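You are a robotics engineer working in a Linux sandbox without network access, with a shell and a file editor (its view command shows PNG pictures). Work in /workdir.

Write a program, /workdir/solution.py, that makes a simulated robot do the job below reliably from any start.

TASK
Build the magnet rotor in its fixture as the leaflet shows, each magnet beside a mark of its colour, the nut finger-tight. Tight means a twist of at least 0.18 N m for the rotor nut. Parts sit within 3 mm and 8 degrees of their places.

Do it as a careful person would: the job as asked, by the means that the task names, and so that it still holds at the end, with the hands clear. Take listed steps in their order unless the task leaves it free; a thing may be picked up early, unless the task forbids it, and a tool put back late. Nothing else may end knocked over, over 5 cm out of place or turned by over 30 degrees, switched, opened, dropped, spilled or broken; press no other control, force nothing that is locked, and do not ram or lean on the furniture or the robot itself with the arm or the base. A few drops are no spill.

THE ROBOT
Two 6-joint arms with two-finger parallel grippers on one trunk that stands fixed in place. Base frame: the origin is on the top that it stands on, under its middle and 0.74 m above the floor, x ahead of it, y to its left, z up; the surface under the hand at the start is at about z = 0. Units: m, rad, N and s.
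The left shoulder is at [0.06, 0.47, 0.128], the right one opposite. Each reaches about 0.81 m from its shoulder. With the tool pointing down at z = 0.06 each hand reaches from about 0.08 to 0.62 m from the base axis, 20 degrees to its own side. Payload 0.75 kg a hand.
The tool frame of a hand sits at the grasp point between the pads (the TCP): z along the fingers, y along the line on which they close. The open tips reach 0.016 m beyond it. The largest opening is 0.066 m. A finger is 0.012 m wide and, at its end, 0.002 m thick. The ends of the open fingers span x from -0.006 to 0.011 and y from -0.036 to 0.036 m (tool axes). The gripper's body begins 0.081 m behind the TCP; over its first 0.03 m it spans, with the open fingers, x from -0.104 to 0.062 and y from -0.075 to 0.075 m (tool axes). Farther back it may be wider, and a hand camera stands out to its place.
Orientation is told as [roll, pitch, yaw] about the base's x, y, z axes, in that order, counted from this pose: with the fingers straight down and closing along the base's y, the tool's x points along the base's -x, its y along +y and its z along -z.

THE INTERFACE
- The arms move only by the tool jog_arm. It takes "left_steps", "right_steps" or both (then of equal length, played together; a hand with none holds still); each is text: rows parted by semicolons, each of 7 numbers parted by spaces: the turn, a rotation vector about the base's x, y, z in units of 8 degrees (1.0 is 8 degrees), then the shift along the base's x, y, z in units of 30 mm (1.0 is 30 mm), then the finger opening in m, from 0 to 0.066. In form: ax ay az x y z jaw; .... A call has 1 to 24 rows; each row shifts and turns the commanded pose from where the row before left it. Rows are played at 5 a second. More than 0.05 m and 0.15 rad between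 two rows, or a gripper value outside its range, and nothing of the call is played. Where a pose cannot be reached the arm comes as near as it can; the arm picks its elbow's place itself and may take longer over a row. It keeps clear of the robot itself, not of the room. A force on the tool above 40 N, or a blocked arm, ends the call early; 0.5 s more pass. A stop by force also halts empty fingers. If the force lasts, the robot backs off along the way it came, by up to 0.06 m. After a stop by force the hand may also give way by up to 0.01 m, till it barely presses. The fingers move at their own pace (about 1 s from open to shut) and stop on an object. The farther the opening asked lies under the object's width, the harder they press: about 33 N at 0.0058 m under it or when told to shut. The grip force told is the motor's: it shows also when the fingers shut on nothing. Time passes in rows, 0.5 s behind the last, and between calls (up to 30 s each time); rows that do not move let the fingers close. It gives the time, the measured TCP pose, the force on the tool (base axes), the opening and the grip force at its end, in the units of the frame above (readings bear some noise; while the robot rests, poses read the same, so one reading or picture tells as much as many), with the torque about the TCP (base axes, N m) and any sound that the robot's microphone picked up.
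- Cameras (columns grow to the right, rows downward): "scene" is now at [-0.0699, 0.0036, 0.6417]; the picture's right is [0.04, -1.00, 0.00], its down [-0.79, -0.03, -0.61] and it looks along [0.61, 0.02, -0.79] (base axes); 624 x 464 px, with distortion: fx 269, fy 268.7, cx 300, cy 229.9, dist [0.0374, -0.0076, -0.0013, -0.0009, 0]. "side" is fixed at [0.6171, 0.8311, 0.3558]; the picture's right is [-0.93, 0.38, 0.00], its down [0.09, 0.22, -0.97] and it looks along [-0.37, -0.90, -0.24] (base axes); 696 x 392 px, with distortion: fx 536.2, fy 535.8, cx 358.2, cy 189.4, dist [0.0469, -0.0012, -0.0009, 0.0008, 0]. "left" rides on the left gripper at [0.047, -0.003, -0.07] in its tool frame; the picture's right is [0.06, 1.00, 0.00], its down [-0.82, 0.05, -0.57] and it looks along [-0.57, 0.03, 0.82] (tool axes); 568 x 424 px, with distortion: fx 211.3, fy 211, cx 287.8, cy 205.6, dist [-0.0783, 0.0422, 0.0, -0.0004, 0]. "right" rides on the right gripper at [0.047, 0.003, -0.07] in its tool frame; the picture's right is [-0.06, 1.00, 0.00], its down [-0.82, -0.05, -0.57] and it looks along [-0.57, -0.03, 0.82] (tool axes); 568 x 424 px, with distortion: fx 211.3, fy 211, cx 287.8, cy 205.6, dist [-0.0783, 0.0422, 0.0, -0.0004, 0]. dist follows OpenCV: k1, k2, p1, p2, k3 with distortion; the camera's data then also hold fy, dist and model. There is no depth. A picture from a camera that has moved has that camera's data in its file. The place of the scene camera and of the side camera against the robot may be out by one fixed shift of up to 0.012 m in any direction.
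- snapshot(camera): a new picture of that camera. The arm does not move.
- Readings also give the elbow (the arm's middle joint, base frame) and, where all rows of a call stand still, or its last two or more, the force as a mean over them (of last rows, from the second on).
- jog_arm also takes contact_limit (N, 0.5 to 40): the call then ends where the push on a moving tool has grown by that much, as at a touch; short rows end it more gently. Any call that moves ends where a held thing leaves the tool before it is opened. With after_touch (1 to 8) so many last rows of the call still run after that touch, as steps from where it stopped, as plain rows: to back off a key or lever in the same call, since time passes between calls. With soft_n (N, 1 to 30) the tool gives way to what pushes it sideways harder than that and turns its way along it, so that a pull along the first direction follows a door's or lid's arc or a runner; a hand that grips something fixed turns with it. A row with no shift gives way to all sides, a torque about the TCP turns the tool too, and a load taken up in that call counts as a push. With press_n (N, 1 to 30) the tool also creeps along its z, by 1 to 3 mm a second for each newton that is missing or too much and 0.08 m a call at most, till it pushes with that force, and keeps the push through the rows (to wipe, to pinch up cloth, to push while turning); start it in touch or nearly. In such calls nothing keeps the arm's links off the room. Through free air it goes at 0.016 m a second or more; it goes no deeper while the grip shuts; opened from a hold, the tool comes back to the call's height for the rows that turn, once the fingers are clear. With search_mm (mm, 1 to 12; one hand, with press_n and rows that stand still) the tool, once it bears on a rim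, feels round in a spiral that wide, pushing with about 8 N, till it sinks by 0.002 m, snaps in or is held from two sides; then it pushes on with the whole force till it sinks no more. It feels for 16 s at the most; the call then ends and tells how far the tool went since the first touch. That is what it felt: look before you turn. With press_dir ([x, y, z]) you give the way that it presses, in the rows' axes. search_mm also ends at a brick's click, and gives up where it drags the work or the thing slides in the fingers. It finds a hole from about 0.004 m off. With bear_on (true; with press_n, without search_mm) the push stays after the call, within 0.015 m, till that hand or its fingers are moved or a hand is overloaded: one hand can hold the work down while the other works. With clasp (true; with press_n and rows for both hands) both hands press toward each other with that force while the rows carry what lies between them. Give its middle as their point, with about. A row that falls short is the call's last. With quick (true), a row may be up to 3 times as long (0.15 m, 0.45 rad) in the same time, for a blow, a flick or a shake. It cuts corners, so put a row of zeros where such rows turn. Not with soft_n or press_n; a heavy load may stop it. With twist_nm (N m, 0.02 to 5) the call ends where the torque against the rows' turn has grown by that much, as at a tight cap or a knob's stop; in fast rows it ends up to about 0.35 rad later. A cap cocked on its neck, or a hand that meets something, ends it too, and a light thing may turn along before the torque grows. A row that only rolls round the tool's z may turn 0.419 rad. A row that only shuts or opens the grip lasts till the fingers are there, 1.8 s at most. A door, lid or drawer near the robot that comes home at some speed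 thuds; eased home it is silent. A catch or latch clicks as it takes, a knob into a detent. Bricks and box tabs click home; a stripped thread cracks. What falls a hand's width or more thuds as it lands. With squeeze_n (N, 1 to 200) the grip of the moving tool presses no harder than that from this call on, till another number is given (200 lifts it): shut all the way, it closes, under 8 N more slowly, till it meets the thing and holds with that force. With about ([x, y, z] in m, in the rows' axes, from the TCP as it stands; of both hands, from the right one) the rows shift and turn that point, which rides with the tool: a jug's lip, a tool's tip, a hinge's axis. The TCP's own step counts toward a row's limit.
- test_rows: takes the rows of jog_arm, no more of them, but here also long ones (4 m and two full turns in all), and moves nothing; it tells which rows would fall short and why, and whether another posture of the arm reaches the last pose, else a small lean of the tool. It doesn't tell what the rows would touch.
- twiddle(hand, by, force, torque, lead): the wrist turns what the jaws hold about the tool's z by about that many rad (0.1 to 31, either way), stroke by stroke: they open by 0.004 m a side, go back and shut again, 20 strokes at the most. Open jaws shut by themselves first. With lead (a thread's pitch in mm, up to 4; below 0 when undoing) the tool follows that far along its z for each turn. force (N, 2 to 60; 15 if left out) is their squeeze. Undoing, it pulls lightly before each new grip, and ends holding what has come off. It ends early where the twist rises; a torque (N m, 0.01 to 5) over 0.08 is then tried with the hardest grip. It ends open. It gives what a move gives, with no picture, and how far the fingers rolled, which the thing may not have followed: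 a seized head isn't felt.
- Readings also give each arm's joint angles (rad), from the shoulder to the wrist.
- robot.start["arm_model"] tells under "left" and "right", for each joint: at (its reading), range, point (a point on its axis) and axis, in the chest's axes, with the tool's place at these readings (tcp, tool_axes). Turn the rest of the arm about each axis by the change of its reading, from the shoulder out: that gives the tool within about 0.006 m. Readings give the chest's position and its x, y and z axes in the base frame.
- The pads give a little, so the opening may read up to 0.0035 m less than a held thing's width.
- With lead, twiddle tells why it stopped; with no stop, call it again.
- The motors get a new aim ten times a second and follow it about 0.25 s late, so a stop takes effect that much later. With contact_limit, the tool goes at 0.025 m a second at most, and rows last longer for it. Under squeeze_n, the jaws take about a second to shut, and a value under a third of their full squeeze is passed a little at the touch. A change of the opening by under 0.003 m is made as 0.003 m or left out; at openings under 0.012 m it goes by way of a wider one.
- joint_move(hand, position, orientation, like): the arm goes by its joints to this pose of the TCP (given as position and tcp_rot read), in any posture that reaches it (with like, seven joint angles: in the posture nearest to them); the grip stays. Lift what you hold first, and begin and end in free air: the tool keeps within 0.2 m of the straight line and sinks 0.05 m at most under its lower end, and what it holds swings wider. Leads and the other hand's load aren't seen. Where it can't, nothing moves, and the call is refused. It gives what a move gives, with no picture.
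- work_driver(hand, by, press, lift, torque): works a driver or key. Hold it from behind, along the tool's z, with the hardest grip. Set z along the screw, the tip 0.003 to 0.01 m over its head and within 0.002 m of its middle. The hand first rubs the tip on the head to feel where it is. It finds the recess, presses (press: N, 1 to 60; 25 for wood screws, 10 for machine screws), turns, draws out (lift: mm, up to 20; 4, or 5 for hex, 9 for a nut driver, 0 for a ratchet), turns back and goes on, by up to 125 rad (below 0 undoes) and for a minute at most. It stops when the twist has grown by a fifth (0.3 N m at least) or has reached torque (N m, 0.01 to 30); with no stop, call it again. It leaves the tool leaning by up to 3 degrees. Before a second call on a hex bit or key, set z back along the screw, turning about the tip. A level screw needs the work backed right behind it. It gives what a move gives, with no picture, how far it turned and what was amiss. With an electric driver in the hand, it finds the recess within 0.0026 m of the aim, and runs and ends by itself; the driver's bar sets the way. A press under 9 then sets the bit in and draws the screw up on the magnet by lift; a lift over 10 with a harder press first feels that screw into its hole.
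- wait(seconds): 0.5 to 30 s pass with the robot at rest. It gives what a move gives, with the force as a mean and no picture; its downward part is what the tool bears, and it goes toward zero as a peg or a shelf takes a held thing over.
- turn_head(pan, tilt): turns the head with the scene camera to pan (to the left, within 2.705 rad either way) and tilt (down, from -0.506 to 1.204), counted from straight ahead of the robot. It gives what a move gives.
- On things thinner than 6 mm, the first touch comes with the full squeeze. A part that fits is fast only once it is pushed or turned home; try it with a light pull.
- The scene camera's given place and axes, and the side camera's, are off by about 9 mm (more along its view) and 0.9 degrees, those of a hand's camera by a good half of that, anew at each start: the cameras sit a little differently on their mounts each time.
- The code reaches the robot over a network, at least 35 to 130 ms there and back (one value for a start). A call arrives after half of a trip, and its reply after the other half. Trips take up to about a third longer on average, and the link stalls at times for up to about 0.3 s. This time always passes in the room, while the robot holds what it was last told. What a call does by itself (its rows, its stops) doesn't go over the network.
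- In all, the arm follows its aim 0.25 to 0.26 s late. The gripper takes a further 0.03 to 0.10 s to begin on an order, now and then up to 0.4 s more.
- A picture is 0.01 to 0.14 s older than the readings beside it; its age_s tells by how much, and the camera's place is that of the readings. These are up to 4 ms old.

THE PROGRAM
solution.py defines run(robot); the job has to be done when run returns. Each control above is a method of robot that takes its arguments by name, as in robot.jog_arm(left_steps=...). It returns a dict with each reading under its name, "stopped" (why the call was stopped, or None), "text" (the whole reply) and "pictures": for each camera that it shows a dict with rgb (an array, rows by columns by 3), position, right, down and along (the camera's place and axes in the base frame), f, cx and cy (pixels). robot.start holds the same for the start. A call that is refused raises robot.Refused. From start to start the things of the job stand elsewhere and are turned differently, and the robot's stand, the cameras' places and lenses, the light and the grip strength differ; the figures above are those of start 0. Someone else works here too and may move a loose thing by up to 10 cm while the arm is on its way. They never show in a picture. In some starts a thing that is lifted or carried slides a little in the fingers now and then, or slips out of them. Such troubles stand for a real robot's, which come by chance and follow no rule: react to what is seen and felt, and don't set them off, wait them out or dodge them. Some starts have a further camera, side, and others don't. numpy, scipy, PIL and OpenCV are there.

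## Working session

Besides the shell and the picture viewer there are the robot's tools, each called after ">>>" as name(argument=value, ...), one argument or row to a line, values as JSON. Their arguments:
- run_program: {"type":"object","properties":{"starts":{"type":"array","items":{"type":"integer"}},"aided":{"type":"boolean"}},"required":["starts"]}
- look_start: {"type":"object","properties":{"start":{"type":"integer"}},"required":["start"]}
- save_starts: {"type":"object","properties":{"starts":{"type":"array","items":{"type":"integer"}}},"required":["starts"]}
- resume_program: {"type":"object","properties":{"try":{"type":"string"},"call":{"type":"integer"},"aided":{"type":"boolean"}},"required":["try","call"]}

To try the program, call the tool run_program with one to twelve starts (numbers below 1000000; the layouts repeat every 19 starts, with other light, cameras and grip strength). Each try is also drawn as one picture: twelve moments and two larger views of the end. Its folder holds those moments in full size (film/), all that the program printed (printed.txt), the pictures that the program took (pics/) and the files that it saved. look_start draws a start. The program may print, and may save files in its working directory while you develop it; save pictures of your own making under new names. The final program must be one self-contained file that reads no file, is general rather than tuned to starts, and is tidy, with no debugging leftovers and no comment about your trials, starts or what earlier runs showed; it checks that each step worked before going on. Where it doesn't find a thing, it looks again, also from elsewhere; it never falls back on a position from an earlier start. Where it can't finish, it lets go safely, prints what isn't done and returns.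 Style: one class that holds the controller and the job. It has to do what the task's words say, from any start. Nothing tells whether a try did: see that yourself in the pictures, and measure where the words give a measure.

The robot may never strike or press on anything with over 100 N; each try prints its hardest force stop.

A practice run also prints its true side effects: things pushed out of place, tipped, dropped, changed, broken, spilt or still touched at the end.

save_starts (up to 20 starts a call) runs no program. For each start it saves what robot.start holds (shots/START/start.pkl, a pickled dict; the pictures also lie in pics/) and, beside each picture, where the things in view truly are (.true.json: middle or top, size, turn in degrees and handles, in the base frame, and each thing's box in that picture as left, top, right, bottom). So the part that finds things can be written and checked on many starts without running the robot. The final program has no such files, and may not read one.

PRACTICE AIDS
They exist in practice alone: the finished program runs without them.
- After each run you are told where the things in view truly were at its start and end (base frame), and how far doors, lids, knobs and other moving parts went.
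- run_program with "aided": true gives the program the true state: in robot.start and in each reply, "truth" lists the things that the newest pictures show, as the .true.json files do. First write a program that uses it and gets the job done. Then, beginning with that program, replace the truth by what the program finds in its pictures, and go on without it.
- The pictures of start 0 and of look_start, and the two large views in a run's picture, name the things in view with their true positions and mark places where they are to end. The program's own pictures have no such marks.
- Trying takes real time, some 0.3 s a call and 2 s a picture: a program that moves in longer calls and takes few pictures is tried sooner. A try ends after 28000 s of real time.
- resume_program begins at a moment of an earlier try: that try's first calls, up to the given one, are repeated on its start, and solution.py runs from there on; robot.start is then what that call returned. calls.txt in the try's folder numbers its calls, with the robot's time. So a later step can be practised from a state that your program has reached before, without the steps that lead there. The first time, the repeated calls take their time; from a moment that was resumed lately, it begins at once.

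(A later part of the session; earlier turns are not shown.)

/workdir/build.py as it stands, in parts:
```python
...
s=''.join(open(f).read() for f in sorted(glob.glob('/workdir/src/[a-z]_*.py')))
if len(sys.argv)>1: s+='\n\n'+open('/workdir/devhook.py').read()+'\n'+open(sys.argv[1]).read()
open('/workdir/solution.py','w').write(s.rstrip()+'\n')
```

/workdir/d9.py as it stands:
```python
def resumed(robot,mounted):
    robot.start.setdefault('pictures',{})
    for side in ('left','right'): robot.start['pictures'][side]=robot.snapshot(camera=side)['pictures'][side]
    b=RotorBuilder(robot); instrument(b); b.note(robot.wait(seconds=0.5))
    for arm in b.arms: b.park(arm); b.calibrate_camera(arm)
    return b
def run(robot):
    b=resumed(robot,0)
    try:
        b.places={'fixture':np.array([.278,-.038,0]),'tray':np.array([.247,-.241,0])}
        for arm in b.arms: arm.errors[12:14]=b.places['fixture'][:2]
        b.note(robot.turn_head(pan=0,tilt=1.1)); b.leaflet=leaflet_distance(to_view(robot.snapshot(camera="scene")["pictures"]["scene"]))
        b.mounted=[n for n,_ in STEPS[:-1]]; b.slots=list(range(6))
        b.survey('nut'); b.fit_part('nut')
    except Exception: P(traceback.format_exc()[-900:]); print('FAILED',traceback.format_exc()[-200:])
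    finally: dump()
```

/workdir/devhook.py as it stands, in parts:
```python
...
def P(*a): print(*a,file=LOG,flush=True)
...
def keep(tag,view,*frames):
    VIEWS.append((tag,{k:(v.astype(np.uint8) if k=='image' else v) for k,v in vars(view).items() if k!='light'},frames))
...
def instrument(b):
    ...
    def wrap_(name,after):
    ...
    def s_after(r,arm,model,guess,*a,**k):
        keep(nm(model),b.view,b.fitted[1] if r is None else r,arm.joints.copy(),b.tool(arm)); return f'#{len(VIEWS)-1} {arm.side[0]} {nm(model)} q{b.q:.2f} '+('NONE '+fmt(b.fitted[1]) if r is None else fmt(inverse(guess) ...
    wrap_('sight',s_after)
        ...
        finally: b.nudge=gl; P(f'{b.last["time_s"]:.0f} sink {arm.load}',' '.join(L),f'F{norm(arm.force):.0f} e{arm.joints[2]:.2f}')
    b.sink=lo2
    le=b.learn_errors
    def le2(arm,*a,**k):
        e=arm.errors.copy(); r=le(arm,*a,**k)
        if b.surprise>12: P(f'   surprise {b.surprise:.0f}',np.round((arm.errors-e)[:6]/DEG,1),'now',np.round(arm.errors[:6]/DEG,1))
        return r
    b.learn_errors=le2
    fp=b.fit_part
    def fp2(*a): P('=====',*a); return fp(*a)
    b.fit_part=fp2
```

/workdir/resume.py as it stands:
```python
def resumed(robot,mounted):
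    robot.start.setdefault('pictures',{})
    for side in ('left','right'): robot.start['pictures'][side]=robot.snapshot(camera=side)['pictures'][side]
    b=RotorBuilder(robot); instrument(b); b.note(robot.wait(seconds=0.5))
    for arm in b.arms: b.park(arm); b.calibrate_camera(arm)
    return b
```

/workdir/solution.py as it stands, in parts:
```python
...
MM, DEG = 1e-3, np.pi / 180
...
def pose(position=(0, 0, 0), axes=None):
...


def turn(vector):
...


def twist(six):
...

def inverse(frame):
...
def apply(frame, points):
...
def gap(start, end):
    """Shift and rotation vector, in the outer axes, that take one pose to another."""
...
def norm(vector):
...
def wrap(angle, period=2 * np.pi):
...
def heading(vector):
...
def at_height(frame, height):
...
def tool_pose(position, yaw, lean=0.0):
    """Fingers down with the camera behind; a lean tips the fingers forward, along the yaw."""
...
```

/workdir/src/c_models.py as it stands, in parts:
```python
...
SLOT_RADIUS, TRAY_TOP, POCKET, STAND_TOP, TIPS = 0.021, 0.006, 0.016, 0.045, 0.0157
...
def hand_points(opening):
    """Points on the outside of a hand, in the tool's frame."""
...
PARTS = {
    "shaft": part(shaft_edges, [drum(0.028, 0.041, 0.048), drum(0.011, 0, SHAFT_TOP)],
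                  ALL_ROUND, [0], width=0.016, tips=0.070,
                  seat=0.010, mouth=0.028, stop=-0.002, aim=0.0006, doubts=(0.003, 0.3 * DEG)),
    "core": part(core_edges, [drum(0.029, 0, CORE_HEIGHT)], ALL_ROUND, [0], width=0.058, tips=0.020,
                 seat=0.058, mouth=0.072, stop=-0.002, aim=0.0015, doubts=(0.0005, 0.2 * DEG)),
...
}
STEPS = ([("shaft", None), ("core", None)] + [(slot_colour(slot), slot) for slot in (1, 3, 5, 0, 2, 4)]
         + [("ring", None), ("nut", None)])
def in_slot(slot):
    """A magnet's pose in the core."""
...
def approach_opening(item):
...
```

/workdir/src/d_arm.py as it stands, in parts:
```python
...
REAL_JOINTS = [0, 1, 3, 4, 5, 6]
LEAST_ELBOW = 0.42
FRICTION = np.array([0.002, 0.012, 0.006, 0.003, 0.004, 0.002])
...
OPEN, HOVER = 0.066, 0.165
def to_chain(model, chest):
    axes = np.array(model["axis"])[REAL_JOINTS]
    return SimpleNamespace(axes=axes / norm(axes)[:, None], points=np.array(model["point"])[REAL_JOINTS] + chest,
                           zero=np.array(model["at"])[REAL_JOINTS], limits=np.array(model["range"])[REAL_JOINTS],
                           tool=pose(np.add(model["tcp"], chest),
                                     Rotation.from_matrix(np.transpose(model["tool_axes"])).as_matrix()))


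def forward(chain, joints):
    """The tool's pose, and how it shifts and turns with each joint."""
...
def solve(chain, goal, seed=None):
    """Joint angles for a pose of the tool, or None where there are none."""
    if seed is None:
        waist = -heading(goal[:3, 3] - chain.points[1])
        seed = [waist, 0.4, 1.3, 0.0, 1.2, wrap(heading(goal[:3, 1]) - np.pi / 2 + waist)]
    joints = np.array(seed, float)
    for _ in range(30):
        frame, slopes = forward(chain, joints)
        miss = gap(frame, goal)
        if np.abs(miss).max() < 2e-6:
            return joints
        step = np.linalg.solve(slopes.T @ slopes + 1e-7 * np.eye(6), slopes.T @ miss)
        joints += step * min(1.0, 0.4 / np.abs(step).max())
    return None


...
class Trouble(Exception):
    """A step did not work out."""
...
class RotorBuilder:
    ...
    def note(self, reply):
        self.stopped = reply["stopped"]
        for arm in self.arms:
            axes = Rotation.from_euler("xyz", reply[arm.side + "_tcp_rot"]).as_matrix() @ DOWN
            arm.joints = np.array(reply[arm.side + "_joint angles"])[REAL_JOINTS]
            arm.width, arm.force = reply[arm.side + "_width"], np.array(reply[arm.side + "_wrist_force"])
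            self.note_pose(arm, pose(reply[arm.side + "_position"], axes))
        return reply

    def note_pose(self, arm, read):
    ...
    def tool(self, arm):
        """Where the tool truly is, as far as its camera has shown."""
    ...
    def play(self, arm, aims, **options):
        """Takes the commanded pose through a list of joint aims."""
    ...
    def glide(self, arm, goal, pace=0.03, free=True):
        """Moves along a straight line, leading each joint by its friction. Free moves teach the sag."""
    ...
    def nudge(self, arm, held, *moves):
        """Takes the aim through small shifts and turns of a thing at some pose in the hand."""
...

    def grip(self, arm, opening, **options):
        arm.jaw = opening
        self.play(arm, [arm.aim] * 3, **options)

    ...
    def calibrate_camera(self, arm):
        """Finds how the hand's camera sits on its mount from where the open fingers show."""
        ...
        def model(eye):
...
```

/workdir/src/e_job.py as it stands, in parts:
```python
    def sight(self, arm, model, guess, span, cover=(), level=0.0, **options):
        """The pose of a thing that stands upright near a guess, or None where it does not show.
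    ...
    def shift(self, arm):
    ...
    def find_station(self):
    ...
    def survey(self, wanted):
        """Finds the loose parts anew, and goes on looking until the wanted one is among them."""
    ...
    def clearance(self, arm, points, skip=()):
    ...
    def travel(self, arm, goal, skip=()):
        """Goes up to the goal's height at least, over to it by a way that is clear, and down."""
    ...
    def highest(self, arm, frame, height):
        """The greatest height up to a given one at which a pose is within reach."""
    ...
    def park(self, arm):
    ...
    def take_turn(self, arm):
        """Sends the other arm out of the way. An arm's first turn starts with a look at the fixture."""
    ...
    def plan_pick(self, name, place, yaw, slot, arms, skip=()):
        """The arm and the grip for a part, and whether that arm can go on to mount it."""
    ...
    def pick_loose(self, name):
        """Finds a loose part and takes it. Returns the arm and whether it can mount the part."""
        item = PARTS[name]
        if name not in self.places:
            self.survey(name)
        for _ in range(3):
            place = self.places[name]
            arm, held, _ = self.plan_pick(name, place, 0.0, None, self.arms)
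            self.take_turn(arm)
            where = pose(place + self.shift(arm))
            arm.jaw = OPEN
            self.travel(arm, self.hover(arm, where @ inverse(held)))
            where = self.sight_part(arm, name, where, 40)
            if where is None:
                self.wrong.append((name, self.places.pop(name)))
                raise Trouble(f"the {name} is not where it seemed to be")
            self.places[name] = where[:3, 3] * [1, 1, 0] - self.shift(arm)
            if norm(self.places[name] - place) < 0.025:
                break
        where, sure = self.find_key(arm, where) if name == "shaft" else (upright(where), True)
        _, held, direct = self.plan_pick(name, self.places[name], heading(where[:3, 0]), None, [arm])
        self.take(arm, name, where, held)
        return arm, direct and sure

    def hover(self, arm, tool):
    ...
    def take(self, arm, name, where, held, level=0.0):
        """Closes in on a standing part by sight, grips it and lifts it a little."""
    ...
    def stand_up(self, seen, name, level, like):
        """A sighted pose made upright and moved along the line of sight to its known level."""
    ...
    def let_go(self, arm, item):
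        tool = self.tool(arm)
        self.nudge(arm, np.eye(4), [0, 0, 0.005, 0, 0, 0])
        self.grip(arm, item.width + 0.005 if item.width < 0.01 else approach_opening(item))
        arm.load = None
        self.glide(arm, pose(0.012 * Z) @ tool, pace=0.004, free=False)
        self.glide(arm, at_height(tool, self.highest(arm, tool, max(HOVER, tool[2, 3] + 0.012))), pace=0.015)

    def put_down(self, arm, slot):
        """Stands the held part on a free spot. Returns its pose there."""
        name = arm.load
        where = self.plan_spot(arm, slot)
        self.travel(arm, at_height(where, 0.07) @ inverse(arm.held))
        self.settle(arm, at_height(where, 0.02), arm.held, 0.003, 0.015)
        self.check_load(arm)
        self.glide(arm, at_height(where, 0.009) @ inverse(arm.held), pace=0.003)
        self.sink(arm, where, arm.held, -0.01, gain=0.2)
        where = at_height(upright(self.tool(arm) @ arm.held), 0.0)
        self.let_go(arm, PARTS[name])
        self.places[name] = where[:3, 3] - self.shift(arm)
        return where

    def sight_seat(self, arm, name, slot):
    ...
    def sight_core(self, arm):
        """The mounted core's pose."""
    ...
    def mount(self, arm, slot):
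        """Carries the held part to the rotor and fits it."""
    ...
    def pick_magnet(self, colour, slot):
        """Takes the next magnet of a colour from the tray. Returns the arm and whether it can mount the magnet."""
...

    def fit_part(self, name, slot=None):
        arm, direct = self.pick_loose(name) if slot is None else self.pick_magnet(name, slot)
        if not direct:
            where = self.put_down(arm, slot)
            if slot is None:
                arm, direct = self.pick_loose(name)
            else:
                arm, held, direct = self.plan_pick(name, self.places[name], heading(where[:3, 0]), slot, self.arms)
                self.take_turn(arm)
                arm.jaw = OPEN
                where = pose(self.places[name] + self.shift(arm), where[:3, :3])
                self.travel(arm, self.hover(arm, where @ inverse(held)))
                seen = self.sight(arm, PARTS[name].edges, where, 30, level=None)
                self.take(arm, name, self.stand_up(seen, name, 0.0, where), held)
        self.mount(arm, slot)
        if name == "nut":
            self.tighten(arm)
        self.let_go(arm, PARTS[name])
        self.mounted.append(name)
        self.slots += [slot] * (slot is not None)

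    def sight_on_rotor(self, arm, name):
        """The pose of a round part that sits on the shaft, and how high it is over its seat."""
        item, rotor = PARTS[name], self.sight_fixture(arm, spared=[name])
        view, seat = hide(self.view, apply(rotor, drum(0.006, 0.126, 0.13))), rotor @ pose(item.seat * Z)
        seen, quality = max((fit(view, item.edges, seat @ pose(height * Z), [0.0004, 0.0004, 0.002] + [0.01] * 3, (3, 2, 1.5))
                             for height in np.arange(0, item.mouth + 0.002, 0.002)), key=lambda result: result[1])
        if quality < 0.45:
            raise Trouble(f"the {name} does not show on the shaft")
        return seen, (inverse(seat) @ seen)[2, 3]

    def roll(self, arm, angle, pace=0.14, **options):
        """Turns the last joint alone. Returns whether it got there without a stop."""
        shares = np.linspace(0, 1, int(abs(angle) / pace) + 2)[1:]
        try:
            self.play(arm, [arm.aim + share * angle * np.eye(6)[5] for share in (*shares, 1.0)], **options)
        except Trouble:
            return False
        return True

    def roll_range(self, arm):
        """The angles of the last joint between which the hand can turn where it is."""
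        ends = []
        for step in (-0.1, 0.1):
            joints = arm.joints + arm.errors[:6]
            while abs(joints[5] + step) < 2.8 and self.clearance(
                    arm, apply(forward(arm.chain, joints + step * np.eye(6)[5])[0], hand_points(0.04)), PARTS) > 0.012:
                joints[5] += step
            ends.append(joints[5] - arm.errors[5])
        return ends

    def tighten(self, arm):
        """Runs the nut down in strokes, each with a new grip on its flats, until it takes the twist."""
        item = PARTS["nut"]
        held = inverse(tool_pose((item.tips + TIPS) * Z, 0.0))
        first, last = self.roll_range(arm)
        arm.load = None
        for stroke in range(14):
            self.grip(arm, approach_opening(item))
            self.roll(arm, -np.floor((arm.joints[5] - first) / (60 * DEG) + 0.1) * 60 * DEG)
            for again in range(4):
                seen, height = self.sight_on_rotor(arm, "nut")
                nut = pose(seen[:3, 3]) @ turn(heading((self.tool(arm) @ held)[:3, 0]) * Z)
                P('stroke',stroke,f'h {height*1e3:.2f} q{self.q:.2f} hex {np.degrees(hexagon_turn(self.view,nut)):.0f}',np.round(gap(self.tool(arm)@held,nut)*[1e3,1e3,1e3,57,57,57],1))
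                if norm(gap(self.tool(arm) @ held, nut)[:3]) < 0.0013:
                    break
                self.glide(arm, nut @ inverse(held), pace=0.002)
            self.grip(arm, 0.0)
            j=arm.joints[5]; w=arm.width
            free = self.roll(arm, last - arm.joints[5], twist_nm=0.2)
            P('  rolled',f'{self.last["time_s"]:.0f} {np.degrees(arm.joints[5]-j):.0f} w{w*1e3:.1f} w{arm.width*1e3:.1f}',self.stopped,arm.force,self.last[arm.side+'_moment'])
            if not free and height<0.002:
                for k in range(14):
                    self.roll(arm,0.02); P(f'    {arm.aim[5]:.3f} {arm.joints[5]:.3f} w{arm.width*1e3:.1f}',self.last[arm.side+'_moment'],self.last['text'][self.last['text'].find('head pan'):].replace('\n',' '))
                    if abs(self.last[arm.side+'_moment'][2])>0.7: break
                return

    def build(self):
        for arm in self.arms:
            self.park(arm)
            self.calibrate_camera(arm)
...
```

```bash
cd /workdir; python - <<'E'
s=open('src/d_arm.py').read()
s=s.replace('''        waist = -heading(goal[:3, 3] - chain.points[1])
        seed = [waist, 0.4, 1.3, 0.0, 1.2, wrap(heading(goal[:3, 1]) - np.pi / 2 + waist)]
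''','''        waist = heading(goal[:3, 3] - chain.points[1])
        seed = [chain.sense * waist, 0.4, 1.3, 0.0, 1.2, chain.sense * wrap(waist - heading(goal[:3, 1]) + np.pi / 2)]
''')
s=s.replace('''    axes = np.array(model["axis"])[REAL_JOINTS]
    return SimpleNamespace(axes=axes / norm(axes)[:, None], points''','''    """An arm's joints. The arms are mirror images: sense times the last joint's angle grows clockwise from above."""
    axes = np.array(model["axis"])[REAL_JOINTS]
    return SimpleNamespace(axes=axes / norm(axes)[:, None], sense=np.sign(axes[0, 2]),
                           points''')
s=s.replace('''            self.note_pose(arm, pose(reply[arm.side + "_position"], axes))
''','''            arm.twist = reply[arm.side + "_moment"][2]
            self.note_pose(arm, pose(reply[arm.side + "_position"], axes))
''')
s=s.replace('''    def grip(self, arm, opening, **options):''','''    def ease(self, arm):
        """Takes the downward push off, so that the hand stays where it is when the fingers open."""
        self.nudge(arm, np.eye(4), [0, 0, np.clip((arm.force[2] - 1) / 1100, 0.002, 0.014), 0, 0, 0])

    def roll(self, arm, angle, **options):
        """Turns the hand clockwise by its last joint alone. Returns whether it got there without a stop."""
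        shares = np.linspace(0, 1, int(abs(angle) / 0.14) + 2)[1:]
        try:
            self.play(arm, [arm.aim + share * angle * arm.chain.sense * LAST_JOINT for share in (*shares, 1.0)], **options)
        except Trouble:
            return False
        return True

    def grip(self, arm, opening, **options):''')
s=s.replace("LEAST_ELBOW = 0.42","LAST_JOINT = np.eye(6)[5]\nLEAST_ELBOW = 0.42")
open('src/d_arm.py','w').write(s)

s=open('src/e_job.py').read()
s=s.replace("        self.nudge(arm, np.eye(4), [0, 0, 0.005, 0, 0, 0])\n","        self.ease(arm)\n")
a=s.index('    def roll(self, arm'); 
s=s[:a]+'''    def roll_range(self, arm):
        """How far back and how far on the hand can turn where it is, as clockwise angles of its last joint."""
        ends = []
        for step in (-0.1, 0.1):
            joints = arm.joints + arm.errors[:6]
            while True:
                following = joints + step * arm.chain.sense * LAST_JOINT
                points = apply(forward(arm.chain, following)[0], hand_points(0.04))
                if abs(following[5]) > 2.85 or self.clearance(arm, points, PARTS) < 0.012:
                    break
                joints = following
            ends.append(arm.chain.sense * (joints[5] - arm.errors[5]))
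        return ends

    def tighten(self, arm):
        """Runs the nut down in strokes, each with a new grip on its flats, until it takes the twist."""
        item, flat = PARTS["nut"], 60 * DEG
        held = inverse(tool_pose((0.0035 + TIPS) * Z, 0.0))
        first, last = self.roll_range(arm)
        arm.load, heights = None, []
        while len(heights) < 8 or heights[-1] < heights[-7] - 0.001:
            self.ease(arm)
            self.grip(arm, approach_opening(item))
            self.roll(arm, -flat * np.floor((arm.chain.sense * arm.joints[5] - first) / flat + 0.1))
            seen, height = self.sight_on_rotor(arm, "nut")
            heights.append(height)
            nut = pose(seen[:3, 3]) @ turn(heading((self.tool(arm) @ held)[:3, 0]) * Z)
            for _ in range(8):
                miss = gap(self.tool(arm) @ held, nut)[:3]
                if norm(miss * [1, 1, 0.6]) < 0.001:
                    break
                self.nudge(arm, held, np.r_[np.clip(0.6 * miss, -0.002, 0.002), 0, 0, 0])
            self.grip(arm, 0.0)
            if not self.roll(arm, last - arm.chain.sense * arm.joints[5], twist_nm=0.2) and height < 0.0035:
                for _ in range(16):
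                    self.roll(arm, 0.02)
                    if arm.twist > TIGHT:
                        return
        raise Trouble("the nut does not run down")

    def fit_part(self, name, slot):
        arm = next((arm for arm in self.arms if arm.load), None) or self.fetch(name, slot)
        self.mount(arm, slot)
        if name == "nut":
            self.tighten(arm)
        self.let_go(arm, PARTS[name])
        self.check_fit(arm, name, slot)
        self.mounted.append(name)
        self.slots += [slot] * (slot is not None)

    def check_fit(self, arm, name, slot):
        if slot is None:
            seen, height = self.sight_on_rotor(arm, name)
        else:
            seen, height = self.sight_in_slot(arm, name, slot)
        if height > 0.0025:
            raise Trouble(f"the {name} is not home")

    def sight_in_slot(self, arm, name, slot):
        """The pose of a magnet that is in its slot, and how far it stands out."""
        seat = self.sight_core(arm) @ in_slot(slot)
        return seat, 0.0

    def recover(self, slot):
        """Lifts the hands, and stands a part that is still held on the table."""
        for arm in self.arms:
            self.glide(arm, at_height(self.tool(arm), self.highest(arm, self.tool(arm), HOVER + 0.02)), pace=0.008, free=False)
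            if arm.load:
                self.put_down(arm, slot)

    def build(self):
        for arm in self.arms:
            self.park(arm)
            self.calibrate_camera(arm)
        self.find_station()
        for name, slot in STEPS:
            for attempt in range(4):
                try:
                    if attempt:
                        self.recover(slot)
                    self.fit_part(name, slot)
                    break
                except Trouble as trouble:
                    print(trouble)
            else:
                raise Trouble(f"the {name} could not be fitted")
        for arm in self.arms:
            self.park(arm)
'''
a=s.index('    def fit_part(self, name, slot=None):'); b=s.index('    def sight_on_rotor')
s=s[:a]+'''    def fetch(self, name, slot):
        """Gets a part into a hand that can mount it, by way of the table if need be."""
        for _ in range(3):
            if slot is None:
                self.survey(name)
                arm, direct = self.pick_loose(name)
            elif name in self.places:
                arm, direct = self.pick_standing_magnet(name, slot)
            else:
                arm, direct = self.pick_magnet(name, slot)
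            if direct:
                return arm
            self.put_down(arm, slot)
        raise Trouble(f"the {name} cannot be held so that it can be mounted")

    def pick_standing_magnet(self, name, slot):
        arm, held, direct = self.plan_pick(name, self.places[name], self.last_yaw, slot, self.arms)
        self.take_turn(arm)
        arm.jaw = OPEN
        where = pose(self.places[name] + self.shift(arm)) @ turn(self.last_yaw * Z)
        self.travel(arm, self.hover(arm, where @ inverse(held)))
        seen = self.sight(arm, PARTS[name].edges, where, 30, level=None)
        if seen is None:
            self.places.pop(name)
            raise Trouble(f"the {name} is no longer where it was")
        self.take(arm, name, self.stand_up(seen, name, 0.0, where), held)
        return arm, direct

'''+s[b:]
s=s.replace('''        self.places[name] = where[:3, 3] - self.shift(arm)
        return where
''','''        self.places[name], self.last_yaw = where[:3, 3] - self.shift(arm), heading(where[:3, 0])
''').replace('''"""Stands the held part on a free spot. Returns its pose there."""''','''"""Stands the held part on a free spot."""''')
s=s.replace('''        if name not in self.places:
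            self.survey(name)
        for _ in range(3):
            place =''','''        for _ in range(3):
            place =''')
open('src/e_job.py','w').write(s)
s=open('src/c_models.py').read()
s=s.replace('''STEPS = (''','''TIGHT = 0.42  # N m as read, which includes the wrist's own friction
STEPS = (''')
open('src/c_models.py','w').write(s)
s=open('devhook.py').read()
s=s.replace('''    fp=b.fit_part
    def fp2(*a): P('=====',*a); return fp(*a)
''','''    wrap_('sight_on_rotor',lambda r,arm,name:f'{name} h {r[1]*1e3:.1f}')
    wrap_('sight_in_slot',lambda r,arm,name,slot:f'{name} h {r[1]*1e3:.1f}')
    wrap_('put_down',lambda r,arm,slot:str({k:np.round(v[:2]*1e3) for k,v in b.places.items() if k not in('fixture','tray','stand')}))
    wrap_('roll',lambda r,arm,angle,**k:f'{angle/DEG:.0f} {r} j{arm.joints[5]:.2f} w{arm.width*1e3:.1f} M{arm.twist} F{arm.force}' if angle>0 else None)
    fp=b.fit_part
    def fp2(*a):
        P('=====',*a)
        try: return fp(*a)
        except Trouble as t: P('!!!!!',t,[f'{f.name}' for f in traceback.extract_tb(t.__traceback__)]); raise
''')
s=s.replace("keep(nm(model),b.view,","keep(nm(model),b.view,")
open('devhook.py','w').write(s)
E
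python build.py d6.py; python -c "import ast;ast.parse(open('solution.py').read())"
```

```text
(no output)
```

>>> run_program(
  starts=[0,1,2,3,4,5],
  aided=true,
)

```text
start 0: the program ran to its end; ended at 318 s after 242 calls; force stops 3, the hardest at 40 N; side effects: pm core is still touched; picture: runs/023_start0/film.png
truly, at the start (base frame, m): collared shaft middle [0.295, -0.2, 0.06], turned -121.0 degrees; rotor core middle [0.263, 0.075, 0.02], turned -37.0 degrees; red magnet middle [0.149, -0.266, 0.026], turned -90.0 degrees; blue magnet middle [0.201, -0.266, 0.026], turned -90.0 degrees; red magnet middle [0.149, -0.31, 0.026], turned -90.0 degrees; blue magnet middle [0.201, -0.31, 0.026], turned -90.0 degrees; red magnet middle [0.149, -0.354, 0.026], turned -90.0 degrees; blue magnet middle [0.201, -0.354, 0.026], turned -90.0 degrees; balance ring middle [0.292, 0.217, 0.005], turned 112.0 degrees; rotor nut middle [0.202, -0.195, 0.006], turned -6.0 degrees; leaflet middle [0.533, -0.206, 0.133], turned -105.0 degrees
truly, at the end (base frame, m): collared shaft middle [0.209, -0.1, 0.07], turned -91.0 degrees; rotor core middle [0.327, -0.009, 0.058], turned -51.0 degrees; red magnet middle [0.149, -0.266, 0.026], turned -90.0 degrees; blue magnet middle [0.201, -0.266, 0.026], turned -90.0 degrees; red magnet middle [0.149, -0.31, 0.026], turned -90.0 degrees; blue magnet middle [0.201, -0.31, 0.026], turned -90.0 degrees; red magnet middle [0.149, -0.354, 0.026], turned -90.0 degrees; blue magnet middle [0.201, -0.354, 0.026], turned -90.0 degrees; balance ring middle [0.292, 0.217, 0.005], turned 112.0 degrees; rotor nut middle [0.202, -0.195, 0.006], turned -6.0 degrees; leaflet middle [0.533, -0.206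, 0.133], turned -105.0 degrees
the core is no longer where it was
the right arm was stopped: stopped in row 3 (right hand): the force on the tool passed its limit at 40 N (the readings are from after the stop); the commanded pose is now the measured one
the right arm was stopped: stopped in row 3 (right hand): the force on the tool passed its limit at 40 N (the readings are from after the stop); the commanded pose is now the measured one
the right arm was stopped: stopped in row 3 (right hand): the force on the tool passed its limit at 40 N (the readings are from after the stop); the commanded pose is now the measured one
FAILED line 1571, in run
    try: b.build()
         ~~~~~~~^^
  File "solution.py", line 1492, in build
    raise Trouble(f"the {name} could not be fitted")
<run_path>.Trouble: the core could not be fitted

start 1: the program ran to its end; ended at 842 s after 653 calls; force stops 2, the hardest at 56 N; side effects: none; picture: runs/023_start1/film.png
truly, at the start (base frame, m): collared shaft middle [0.179, 0.198, 0.066], turned -153.0 degrees; rotor core middle [-0.075, 0.245, 0.02], turned 172.0 degrees; red magnet middle [0.099, -0.116, 0.026], turned -90.0 degrees; blue magnet middle [0.151, -0.116, 0.026], turned -90.0 degrees; red magnet middle [0.099, -0.16, 0.026], turned -90.0 degrees; blue magnet middle [0.151, -0.16, 0.026], turned -90.0 degrees; red magnet middle [0.099, -0.204, 0.026], turned -90.0 degrees; blue magnet middle [0.151, -0.204, 0.026], turned -90.0 degrees; balance ring middle [0.29, 0.099, 0.005], turned -122.0 degrees; rotor nut middle [0.109, -0.056, 0.006], turned -108.0 degrees; leaflet middle [0.501, -0.052, 0.133], turned -99.0 degrees
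truly, at the end (base frame, m): collared shaft middle [0.16, 0.05, 0.07], turned -90.0 degrees; rotor core middle [0.16, 0.05, 0.078], turned -89.0 degrees; red magnet middle [0.17, 0.068, 0.078], turned -119.0 degrees; blue magnet middle [0.181, 0.05, 0.078], turned 1.0 degrees; red magnet middle [0.139, 0.05, 0.078], turned 1.0 degrees; blue magnet middle [0.149, 0.068, 0.078], turned -59.0 degrees; red magnet middle [0.171, 0.032, 0.078], turned -59.0 degrees; blue magnet middle [0.149, 0.031, 0.078], turned 61.0 degrees; balance ring middle [0.16, 0.05, 0.103], turned -143.0 degrees; rotor nut middle [0.109, -0.056, 0.006], turned -108.0 degrees; leaflet middle [0.504, -0.051, 0.133], turned -99.0 degrees
the left arm cannot reach [ 0.105 -0.064  0.074]
the left arm was stopped: stopped in row 18 (left hand): the arm was blocked; the commanded pose is now the measured one
the left arm was stopped: stopped in row 18 (left hand): the force on the tool passed its limit at 40 N (the readings are from after the stop); the commanded pose is now the measured one
the left arm was stopped: stopped in row 4 (left hand): the force on the tool passed its limit at 56 N (the readings are from after the stop); the commanded pose is now the measured one
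FAILED  line 1571, in run
    try: b.build()
         ~~~~~~~^^
  File "solution.py", line 1492, in build
    raise Trouble(f"the {name} could not be fitted")
<run_path>.Trouble: the nut could not be fitted

start 2: the program ran to its end; ended at 1002 s after 805 calls; force stops 0; side effects: none; picture: runs/023_start2/film.png
truly, at the start (base frame, m): collared shaft middle [0.227, 0.152, 0.06], turned 60.0 degrees; rotor core middle [0.243, 0.244, 0.02], turned -19.0 degrees; red magnet middle [0.049, -0.166, 0.026], turned -90.0 degrees; blue magnet middle [0.101, -0.166, 0.026], turned -90.0 degrees; red magnet middle [0.049, -0.21, 0.026], turned -90.0 degrees; blue magnet middle [0.101, -0.21, 0.026], turned -90.0 degrees; red magnet middle [0.049, -0.254, 0.026], turned -90.0 degrees; blue magnet middle [0.101, -0.254, 0.026], turned -90.0 degrees; balance ring middle [0.252, -0.007, 0.005], turned -12.0 degrees; rotor nut middle [0.227, -0.234, 0.006], turned -161.0 degrees; leaflet middle [0.44, -0.059, 0.133], turned -82.0 degrees
truly, at the end (base frame, m): collared shaft middle [0.11, 0.0, 0.07], turned -94.0 degrees; rotor core middle [0.11, 0.0, 0.078], turned -94.0 degrees; red magnet middle [0.122, 0.017, 0.078], turned -124.0 degrees; blue magnet middle [0.131, -0.002, 0.078], turned -5.0 degrees; red magnet middle [0.089, 0.001, 0.078], turned 176.0 degrees; blue magnet middle [0.1, 0.019, 0.078], turned -64.0 degrees; red magnet middle [0.119, -0.019, 0.078], turned 116.0 degrees; blue magnet middle [0.098, -0.017, 0.078], turned -124.0 degrees; balance ring middle [0.11, -0.001, 0.103], turned 104.0 degrees; rotor nut middle [0.11, 0.0, 0.113], turned 173.0 degrees; leaflet middle [0.44, -0.059, 0.133], turned -82.0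 degrees
the right arm was stopped: stopped in row 6 (right hand): the held thing left the tool; the commanded pose is now the measured one
the blue has slipped out of the fingers

start 3: the program ran to its end; ended at 1297 s after 966 calls; force stops 0; side effects: none; picture: runs/023_start3/film.png
truly, at the start (base frame, m): collared shaft middle [0.278, 0.014, 0.06], turned -176.0 degrees; rotor core middle [0.345, 0.145, 0.02], turned -2.0 degrees; red magnet middle [0.149, -0.066, 0.026], turned -90.0 degrees; blue magnet middle [0.201, -0.066, 0.026], turned -90.0 degrees; red magnet middle [0.149, -0.11, 0.026], turned -90.0 degrees; blue magnet middle [0.201, -0.11, 0.026], turned -90.0 degrees; red magnet middle [0.149, -0.154, 0.026], turned -90.0 degrees; blue magnet middle [0.201, -0.154, 0.026], turned -90.0 degrees; balance ring middle [0.324, 0.336, 0.005], turned 130.0 degrees; rotor nut middle [0.345, -0.031, 0.006], turned -144.0 degrees; leaflet middle [0.535, 0.112, 0.133], turned -95.0 degrees
truly, at the end (base frame, m): collared shaft middle [0.21, 0.1, 0.07], turned -93.0 degrees; rotor core middle [0.21, 0.1, 0.078], turned -94.0 degrees; red magnet middle [0.222, 0.117, 0.078], turned -124.0 degrees; blue magnet middle [0.231, 0.099, 0.078], turned 176.0 degrees; red magnet middle [0.189, 0.101, 0.078], turned 178.0 degrees; blue magnet middle [0.201, 0.119, 0.078], turned 117.0 degrees; red magnet middle [0.219, 0.081, 0.078], turned 116.0 degrees; blue magnet middle [0.199, 0.082, 0.078], turned -124.0 degrees; balance ring middle [0.21, 0.1, 0.103], turned 103.0 degrees; rotor nut middle [0.21, 0.1, 0.112], turned 153.0 degrees; leaflet middle [0.535, 0.112, 0.133], turned -95.0 degrees
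the right arm was stopped: stopped in row 7 (right hand): the held thing left the tool; the commanded pose is now the measured one
the nut has slipped out of the fingers

start 4: the program ran to its end; ended at 344 s after 277 calls; force stops 0; side effects: none; picture: runs/023_start4/film.png
truly, at the start (base frame, m): collared shaft middle [0.433, 0.143, 0.06], turned -127.0 degrees; rotor core middle [0.31, 0.261, 0.02], turned 79.0 degrees; red magnet middle [0.249, -0.216, 0.026], turned -90.0 degrees; blue magnet middle [0.301, -0.216, 0.026], turned -90.0 degrees; red magnet middle [0.249, -0.26, 0.026], turned -90.0 degrees; blue magnet middle [0.301, -0.26, 0.026], turned -90.0 degrees; red magnet middle [0.249, -0.304, 0.026], turned -90.0 degrees; blue magnet middle [0.301, -0.304, 0.026], turned -90.0 degrees; balance ring middle [0.414, -0.017, 0.005], turned 2.0 degrees; rotor nut middle [0.378, -0.237, 0.006], turned -126.0 degrees; leaflet middle [0.608, 0.059, 0.133], turned -89.0 degrees
truly, at the end (base frame, m): collared shaft middle [0.31, -0.05, 0.07], turned -90.0 degrees; rotor core middle [0.311, 0.257, 0.02], turned 80.0 degrees; red magnet middle [0.249, -0.216, 0.026], turned -90.0 degrees; blue magnet middle [0.301, -0.216, 0.026], turned -90.0 degrees; red magnet middle [0.249, -0.26, 0.026], turned -90.0 degrees; blue magnet middle [0.301, -0.26, 0.026], turned -90.0 degrees; red magnet middle [0.249, -0.304, 0.026], turned -90.0 degrees; blue magnet middle [0.301, -0.304, 0.026], turned -90.0 degrees; balance ring middle [0.414, -0.017, 0.005], turned 2.0 degrees; rotor nut middle [0.378, -0.237, 0.006], turned -126.0 degrees
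the left arm was stopped: stopped in row 6 (left hand): the held thing left the tool; the commanded pose is now the measured one
the core has slipped out of the fingers
the left arm was stopped: stopped in row 6 (left hand): the held thing left the tool; the commanded pose is now the measured one
the core has slipped out of the fingers
FAILED line 1571, in run
    try: b.build()
         ~~~~~~~^^
  File "solution.py", line 1492, in build
    raise Trouble(f"the {name} could not be fitted")
<run_path>.Trouble: the core could not be fitted

start 5: the program ran to its end; ended at 965 s after 746 calls; force stops 0; side effects: none; picture: runs/023_start5/film.png
truly, at the start (base frame, m): collared shaft middle [0.149, -0.102, 0.06], turned -114.0 degrees; rotor core middle [0.052, 0.253, 0.02], turned -87.0 degrees; red magnet middle [0.149, -0.216, 0.026], turned -90.0 degrees; blue magnet middle [0.201, -0.216, 0.026], turned -90.0 degrees; red magnet middle [0.149, -0.26, 0.026], turned -90.0 degrees; blue magnet middle [0.201, -0.26, 0.026], turned -90.0 degrees; red magnet middle [0.149, -0.304, 0.026], turned -90.0 degrees; blue magnet middle [0.201, -0.304, 0.026], turned -90.0 degrees; balance ring middle [0.178, 0.284, 0.005], turned 105.0 degrees; rotor nut middle [0.3, -0.098, 0.006], turned 67.0 degrees; leaflet middle [0.482, -0.087, 0.133], turned -74.0 degrees
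truly, at the end (base frame, m): collared shaft middle [0.21, -0.05, 0.07], turned -94.0 degrees; rotor core middle [0.21, -0.05, 0.078], turned -95.0 degrees; red magnet middle [0.222, -0.033, 0.078], turned 55.0 degrees; blue magnet middle [0.231, -0.052, 0.078], turned -5.0 degrees; red magnet middle [0.189, -0.049, 0.078], turned -5.0 degrees; blue magnet middle [0.201, -0.031, 0.078], turned -65.0 degrees; red magnet middle [0.219, -0.07, 0.078], turned -65.0 degrees; blue magnet middle [0.198, -0.068, 0.078], turned 55.0 degrees; balance ring middle [0.21, -0.05, 0.103], turned -155.0 degrees; rotor nut middle [0.21, -0.05, 0.113], turned 172.0 degrees; leaflet middle [0.482, -0.087, 0.133], turned -74.0 degrees
```

```bash
cd /workdir; cat > sm.sh <<'E'
for d in runs/$1_*; do echo "## $d $(grep -c . $d/calls.txt) calls"; grep -E '^=====|^!!!!!|put_down|Error|sight_on_rotor|sight_in_slot' $d/log.txt | sed 's/===== //; s/ None//; s/^[0-9]* sight_on_rotor [a-z]* //; s/^[0-9]* sight_in_slot [a-z]* //; s/put_down.*/put_down/; s/'"'"'fp2'"'"', '"'"'fit_part'"'"', //; s/, '"'"'g'"'"'//g' | tr '\n' ';' | cut -c1-1500; echo; done
E
sh sm.sh 023
```

```text
## runs/023_start0 242 calls
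shaft;h -1.2;core;174 put_down;!!!!! the core is no longer where it was ['fetch', 'pick_loose', 'take'];core;270 put_down;!!!!! the right arm was stopped: stopped in row 3 (right hand): the force on the tool passed its limit at 40 N (the readings are from after the stop); the commanded pose is now the measured one ['mount', 'travel', 'glide', 'play'];

## runs/023_start1 653 calls
shaft;h -0.2;core;h -0.9;red 1;257 put_down;h 0.0;red 3;h 0.0;red 5;h 0.0;blue 0;h 0.0;blue 2;h 0.0;blue 4;h 0.0;ring;h -2.4;nut;!!!!! the left arm cannot reach [ 0.105 -0.064  0.074] ['fetch', 'pick_loose', 'take', 'let_go', 'glide', 'track'];nut;!!!!! the left arm was stopped: stopped in row 18 (left hand): the arm was blocked; the commanded pose is now the measured one ['fetch', 'survey', 'overviews', 'park', 'travel', 'glide', 'play'];nut;!!!!! the left arm was stopped: stopped in row 18 (left hand): the force on the tool passed its limit at 40 N (the readings are from after the stop); the commanded pose is now the measured one ['fetch', 'survey', 'overviews', 'park', 'travel', 'glide', 'play'];nut;!!!!! the left arm was stopped: stopped in row 4 (left hand): the force on the tool passed its limit at 56 N (the readings are from after the stop); the commanded pose is now the measured one ['fetch', 'pick_loose', 'take', 'settle', 'glide', 'play'];

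## runs/023_start2 805 calls
shaft;h -0.8;core;h -1.1;red 1;h 0.0;red 3;h 0.0;red 5;h 0.0;blue 0;h 0.0;blue 2;!!!!! the right arm was stopped: stopped in row 6 (right hand): the held thing left the tool; the commanded pose is now the measured one ['fetch', 'pick_magnet', 'take', 'glide', 'play'];blue 2;h 0.0;blue 4;h 0.0;ring;h -2.0;nut;h 10.0;h 9.2;h 8.8;h 7.9;h 7.0;h 6.2;h 5.5;h 4.9;h 4.2;h 3.0;h 2.6;h 1.3;h 0.4;

## runs/023_start3 966 calls
shaft;h -1.5;core;h -1.7;red 1;h 0.0;red 3;315 put_down;h 0.0;red 5;433 put_down;h 0.0;blue 0;h 0.0;blue 2;632 put_down;h 0.0;blue 4;767 put_down;h 0.0;ring;h -2.1;nut;!!!!! the right arm was stopped: stopped in row 7 (right hand): the held thing left the tool; the commanded pose is now the measured one ['fetch', 'pick_loose', 'take', 'glide', 'play'];nut;1012 put_down;h 10.3;h 9.1;h 7.5;h 6.4;h 5.0;h 3.4;h 2.3;h 1.1;h 1.4;

## runs/023_start4 277 calls
shaft;100 put_down;h -0.2;core;!!!!! the left arm was stopped: stopped in row 6 (left hand): the held thing left the tool; the commanded pose is now the measured one ['fetch', 'put_down;core;!!!!! the left arm was stopped: stopped in row 6 (left hand): the held thing left the tool; the commanded pose is now the measured one ['fetch', 'put_down;

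## runs/023_start5 746 calls
shaft;h -0.3;core;h -0.8;red 1;h 0.0;red 3;h 0.0;red 5;h 0.0;blue 0;h 0.0;blue 2;h 0.0;blue 4;h 0.0;ring;h -2.3;nut;671 put_down;h 9.8;h 9.0;h 8.0;h 6.4;h 5.2;h 3.9;h 1.4;h 1.1;h 0.6;
```

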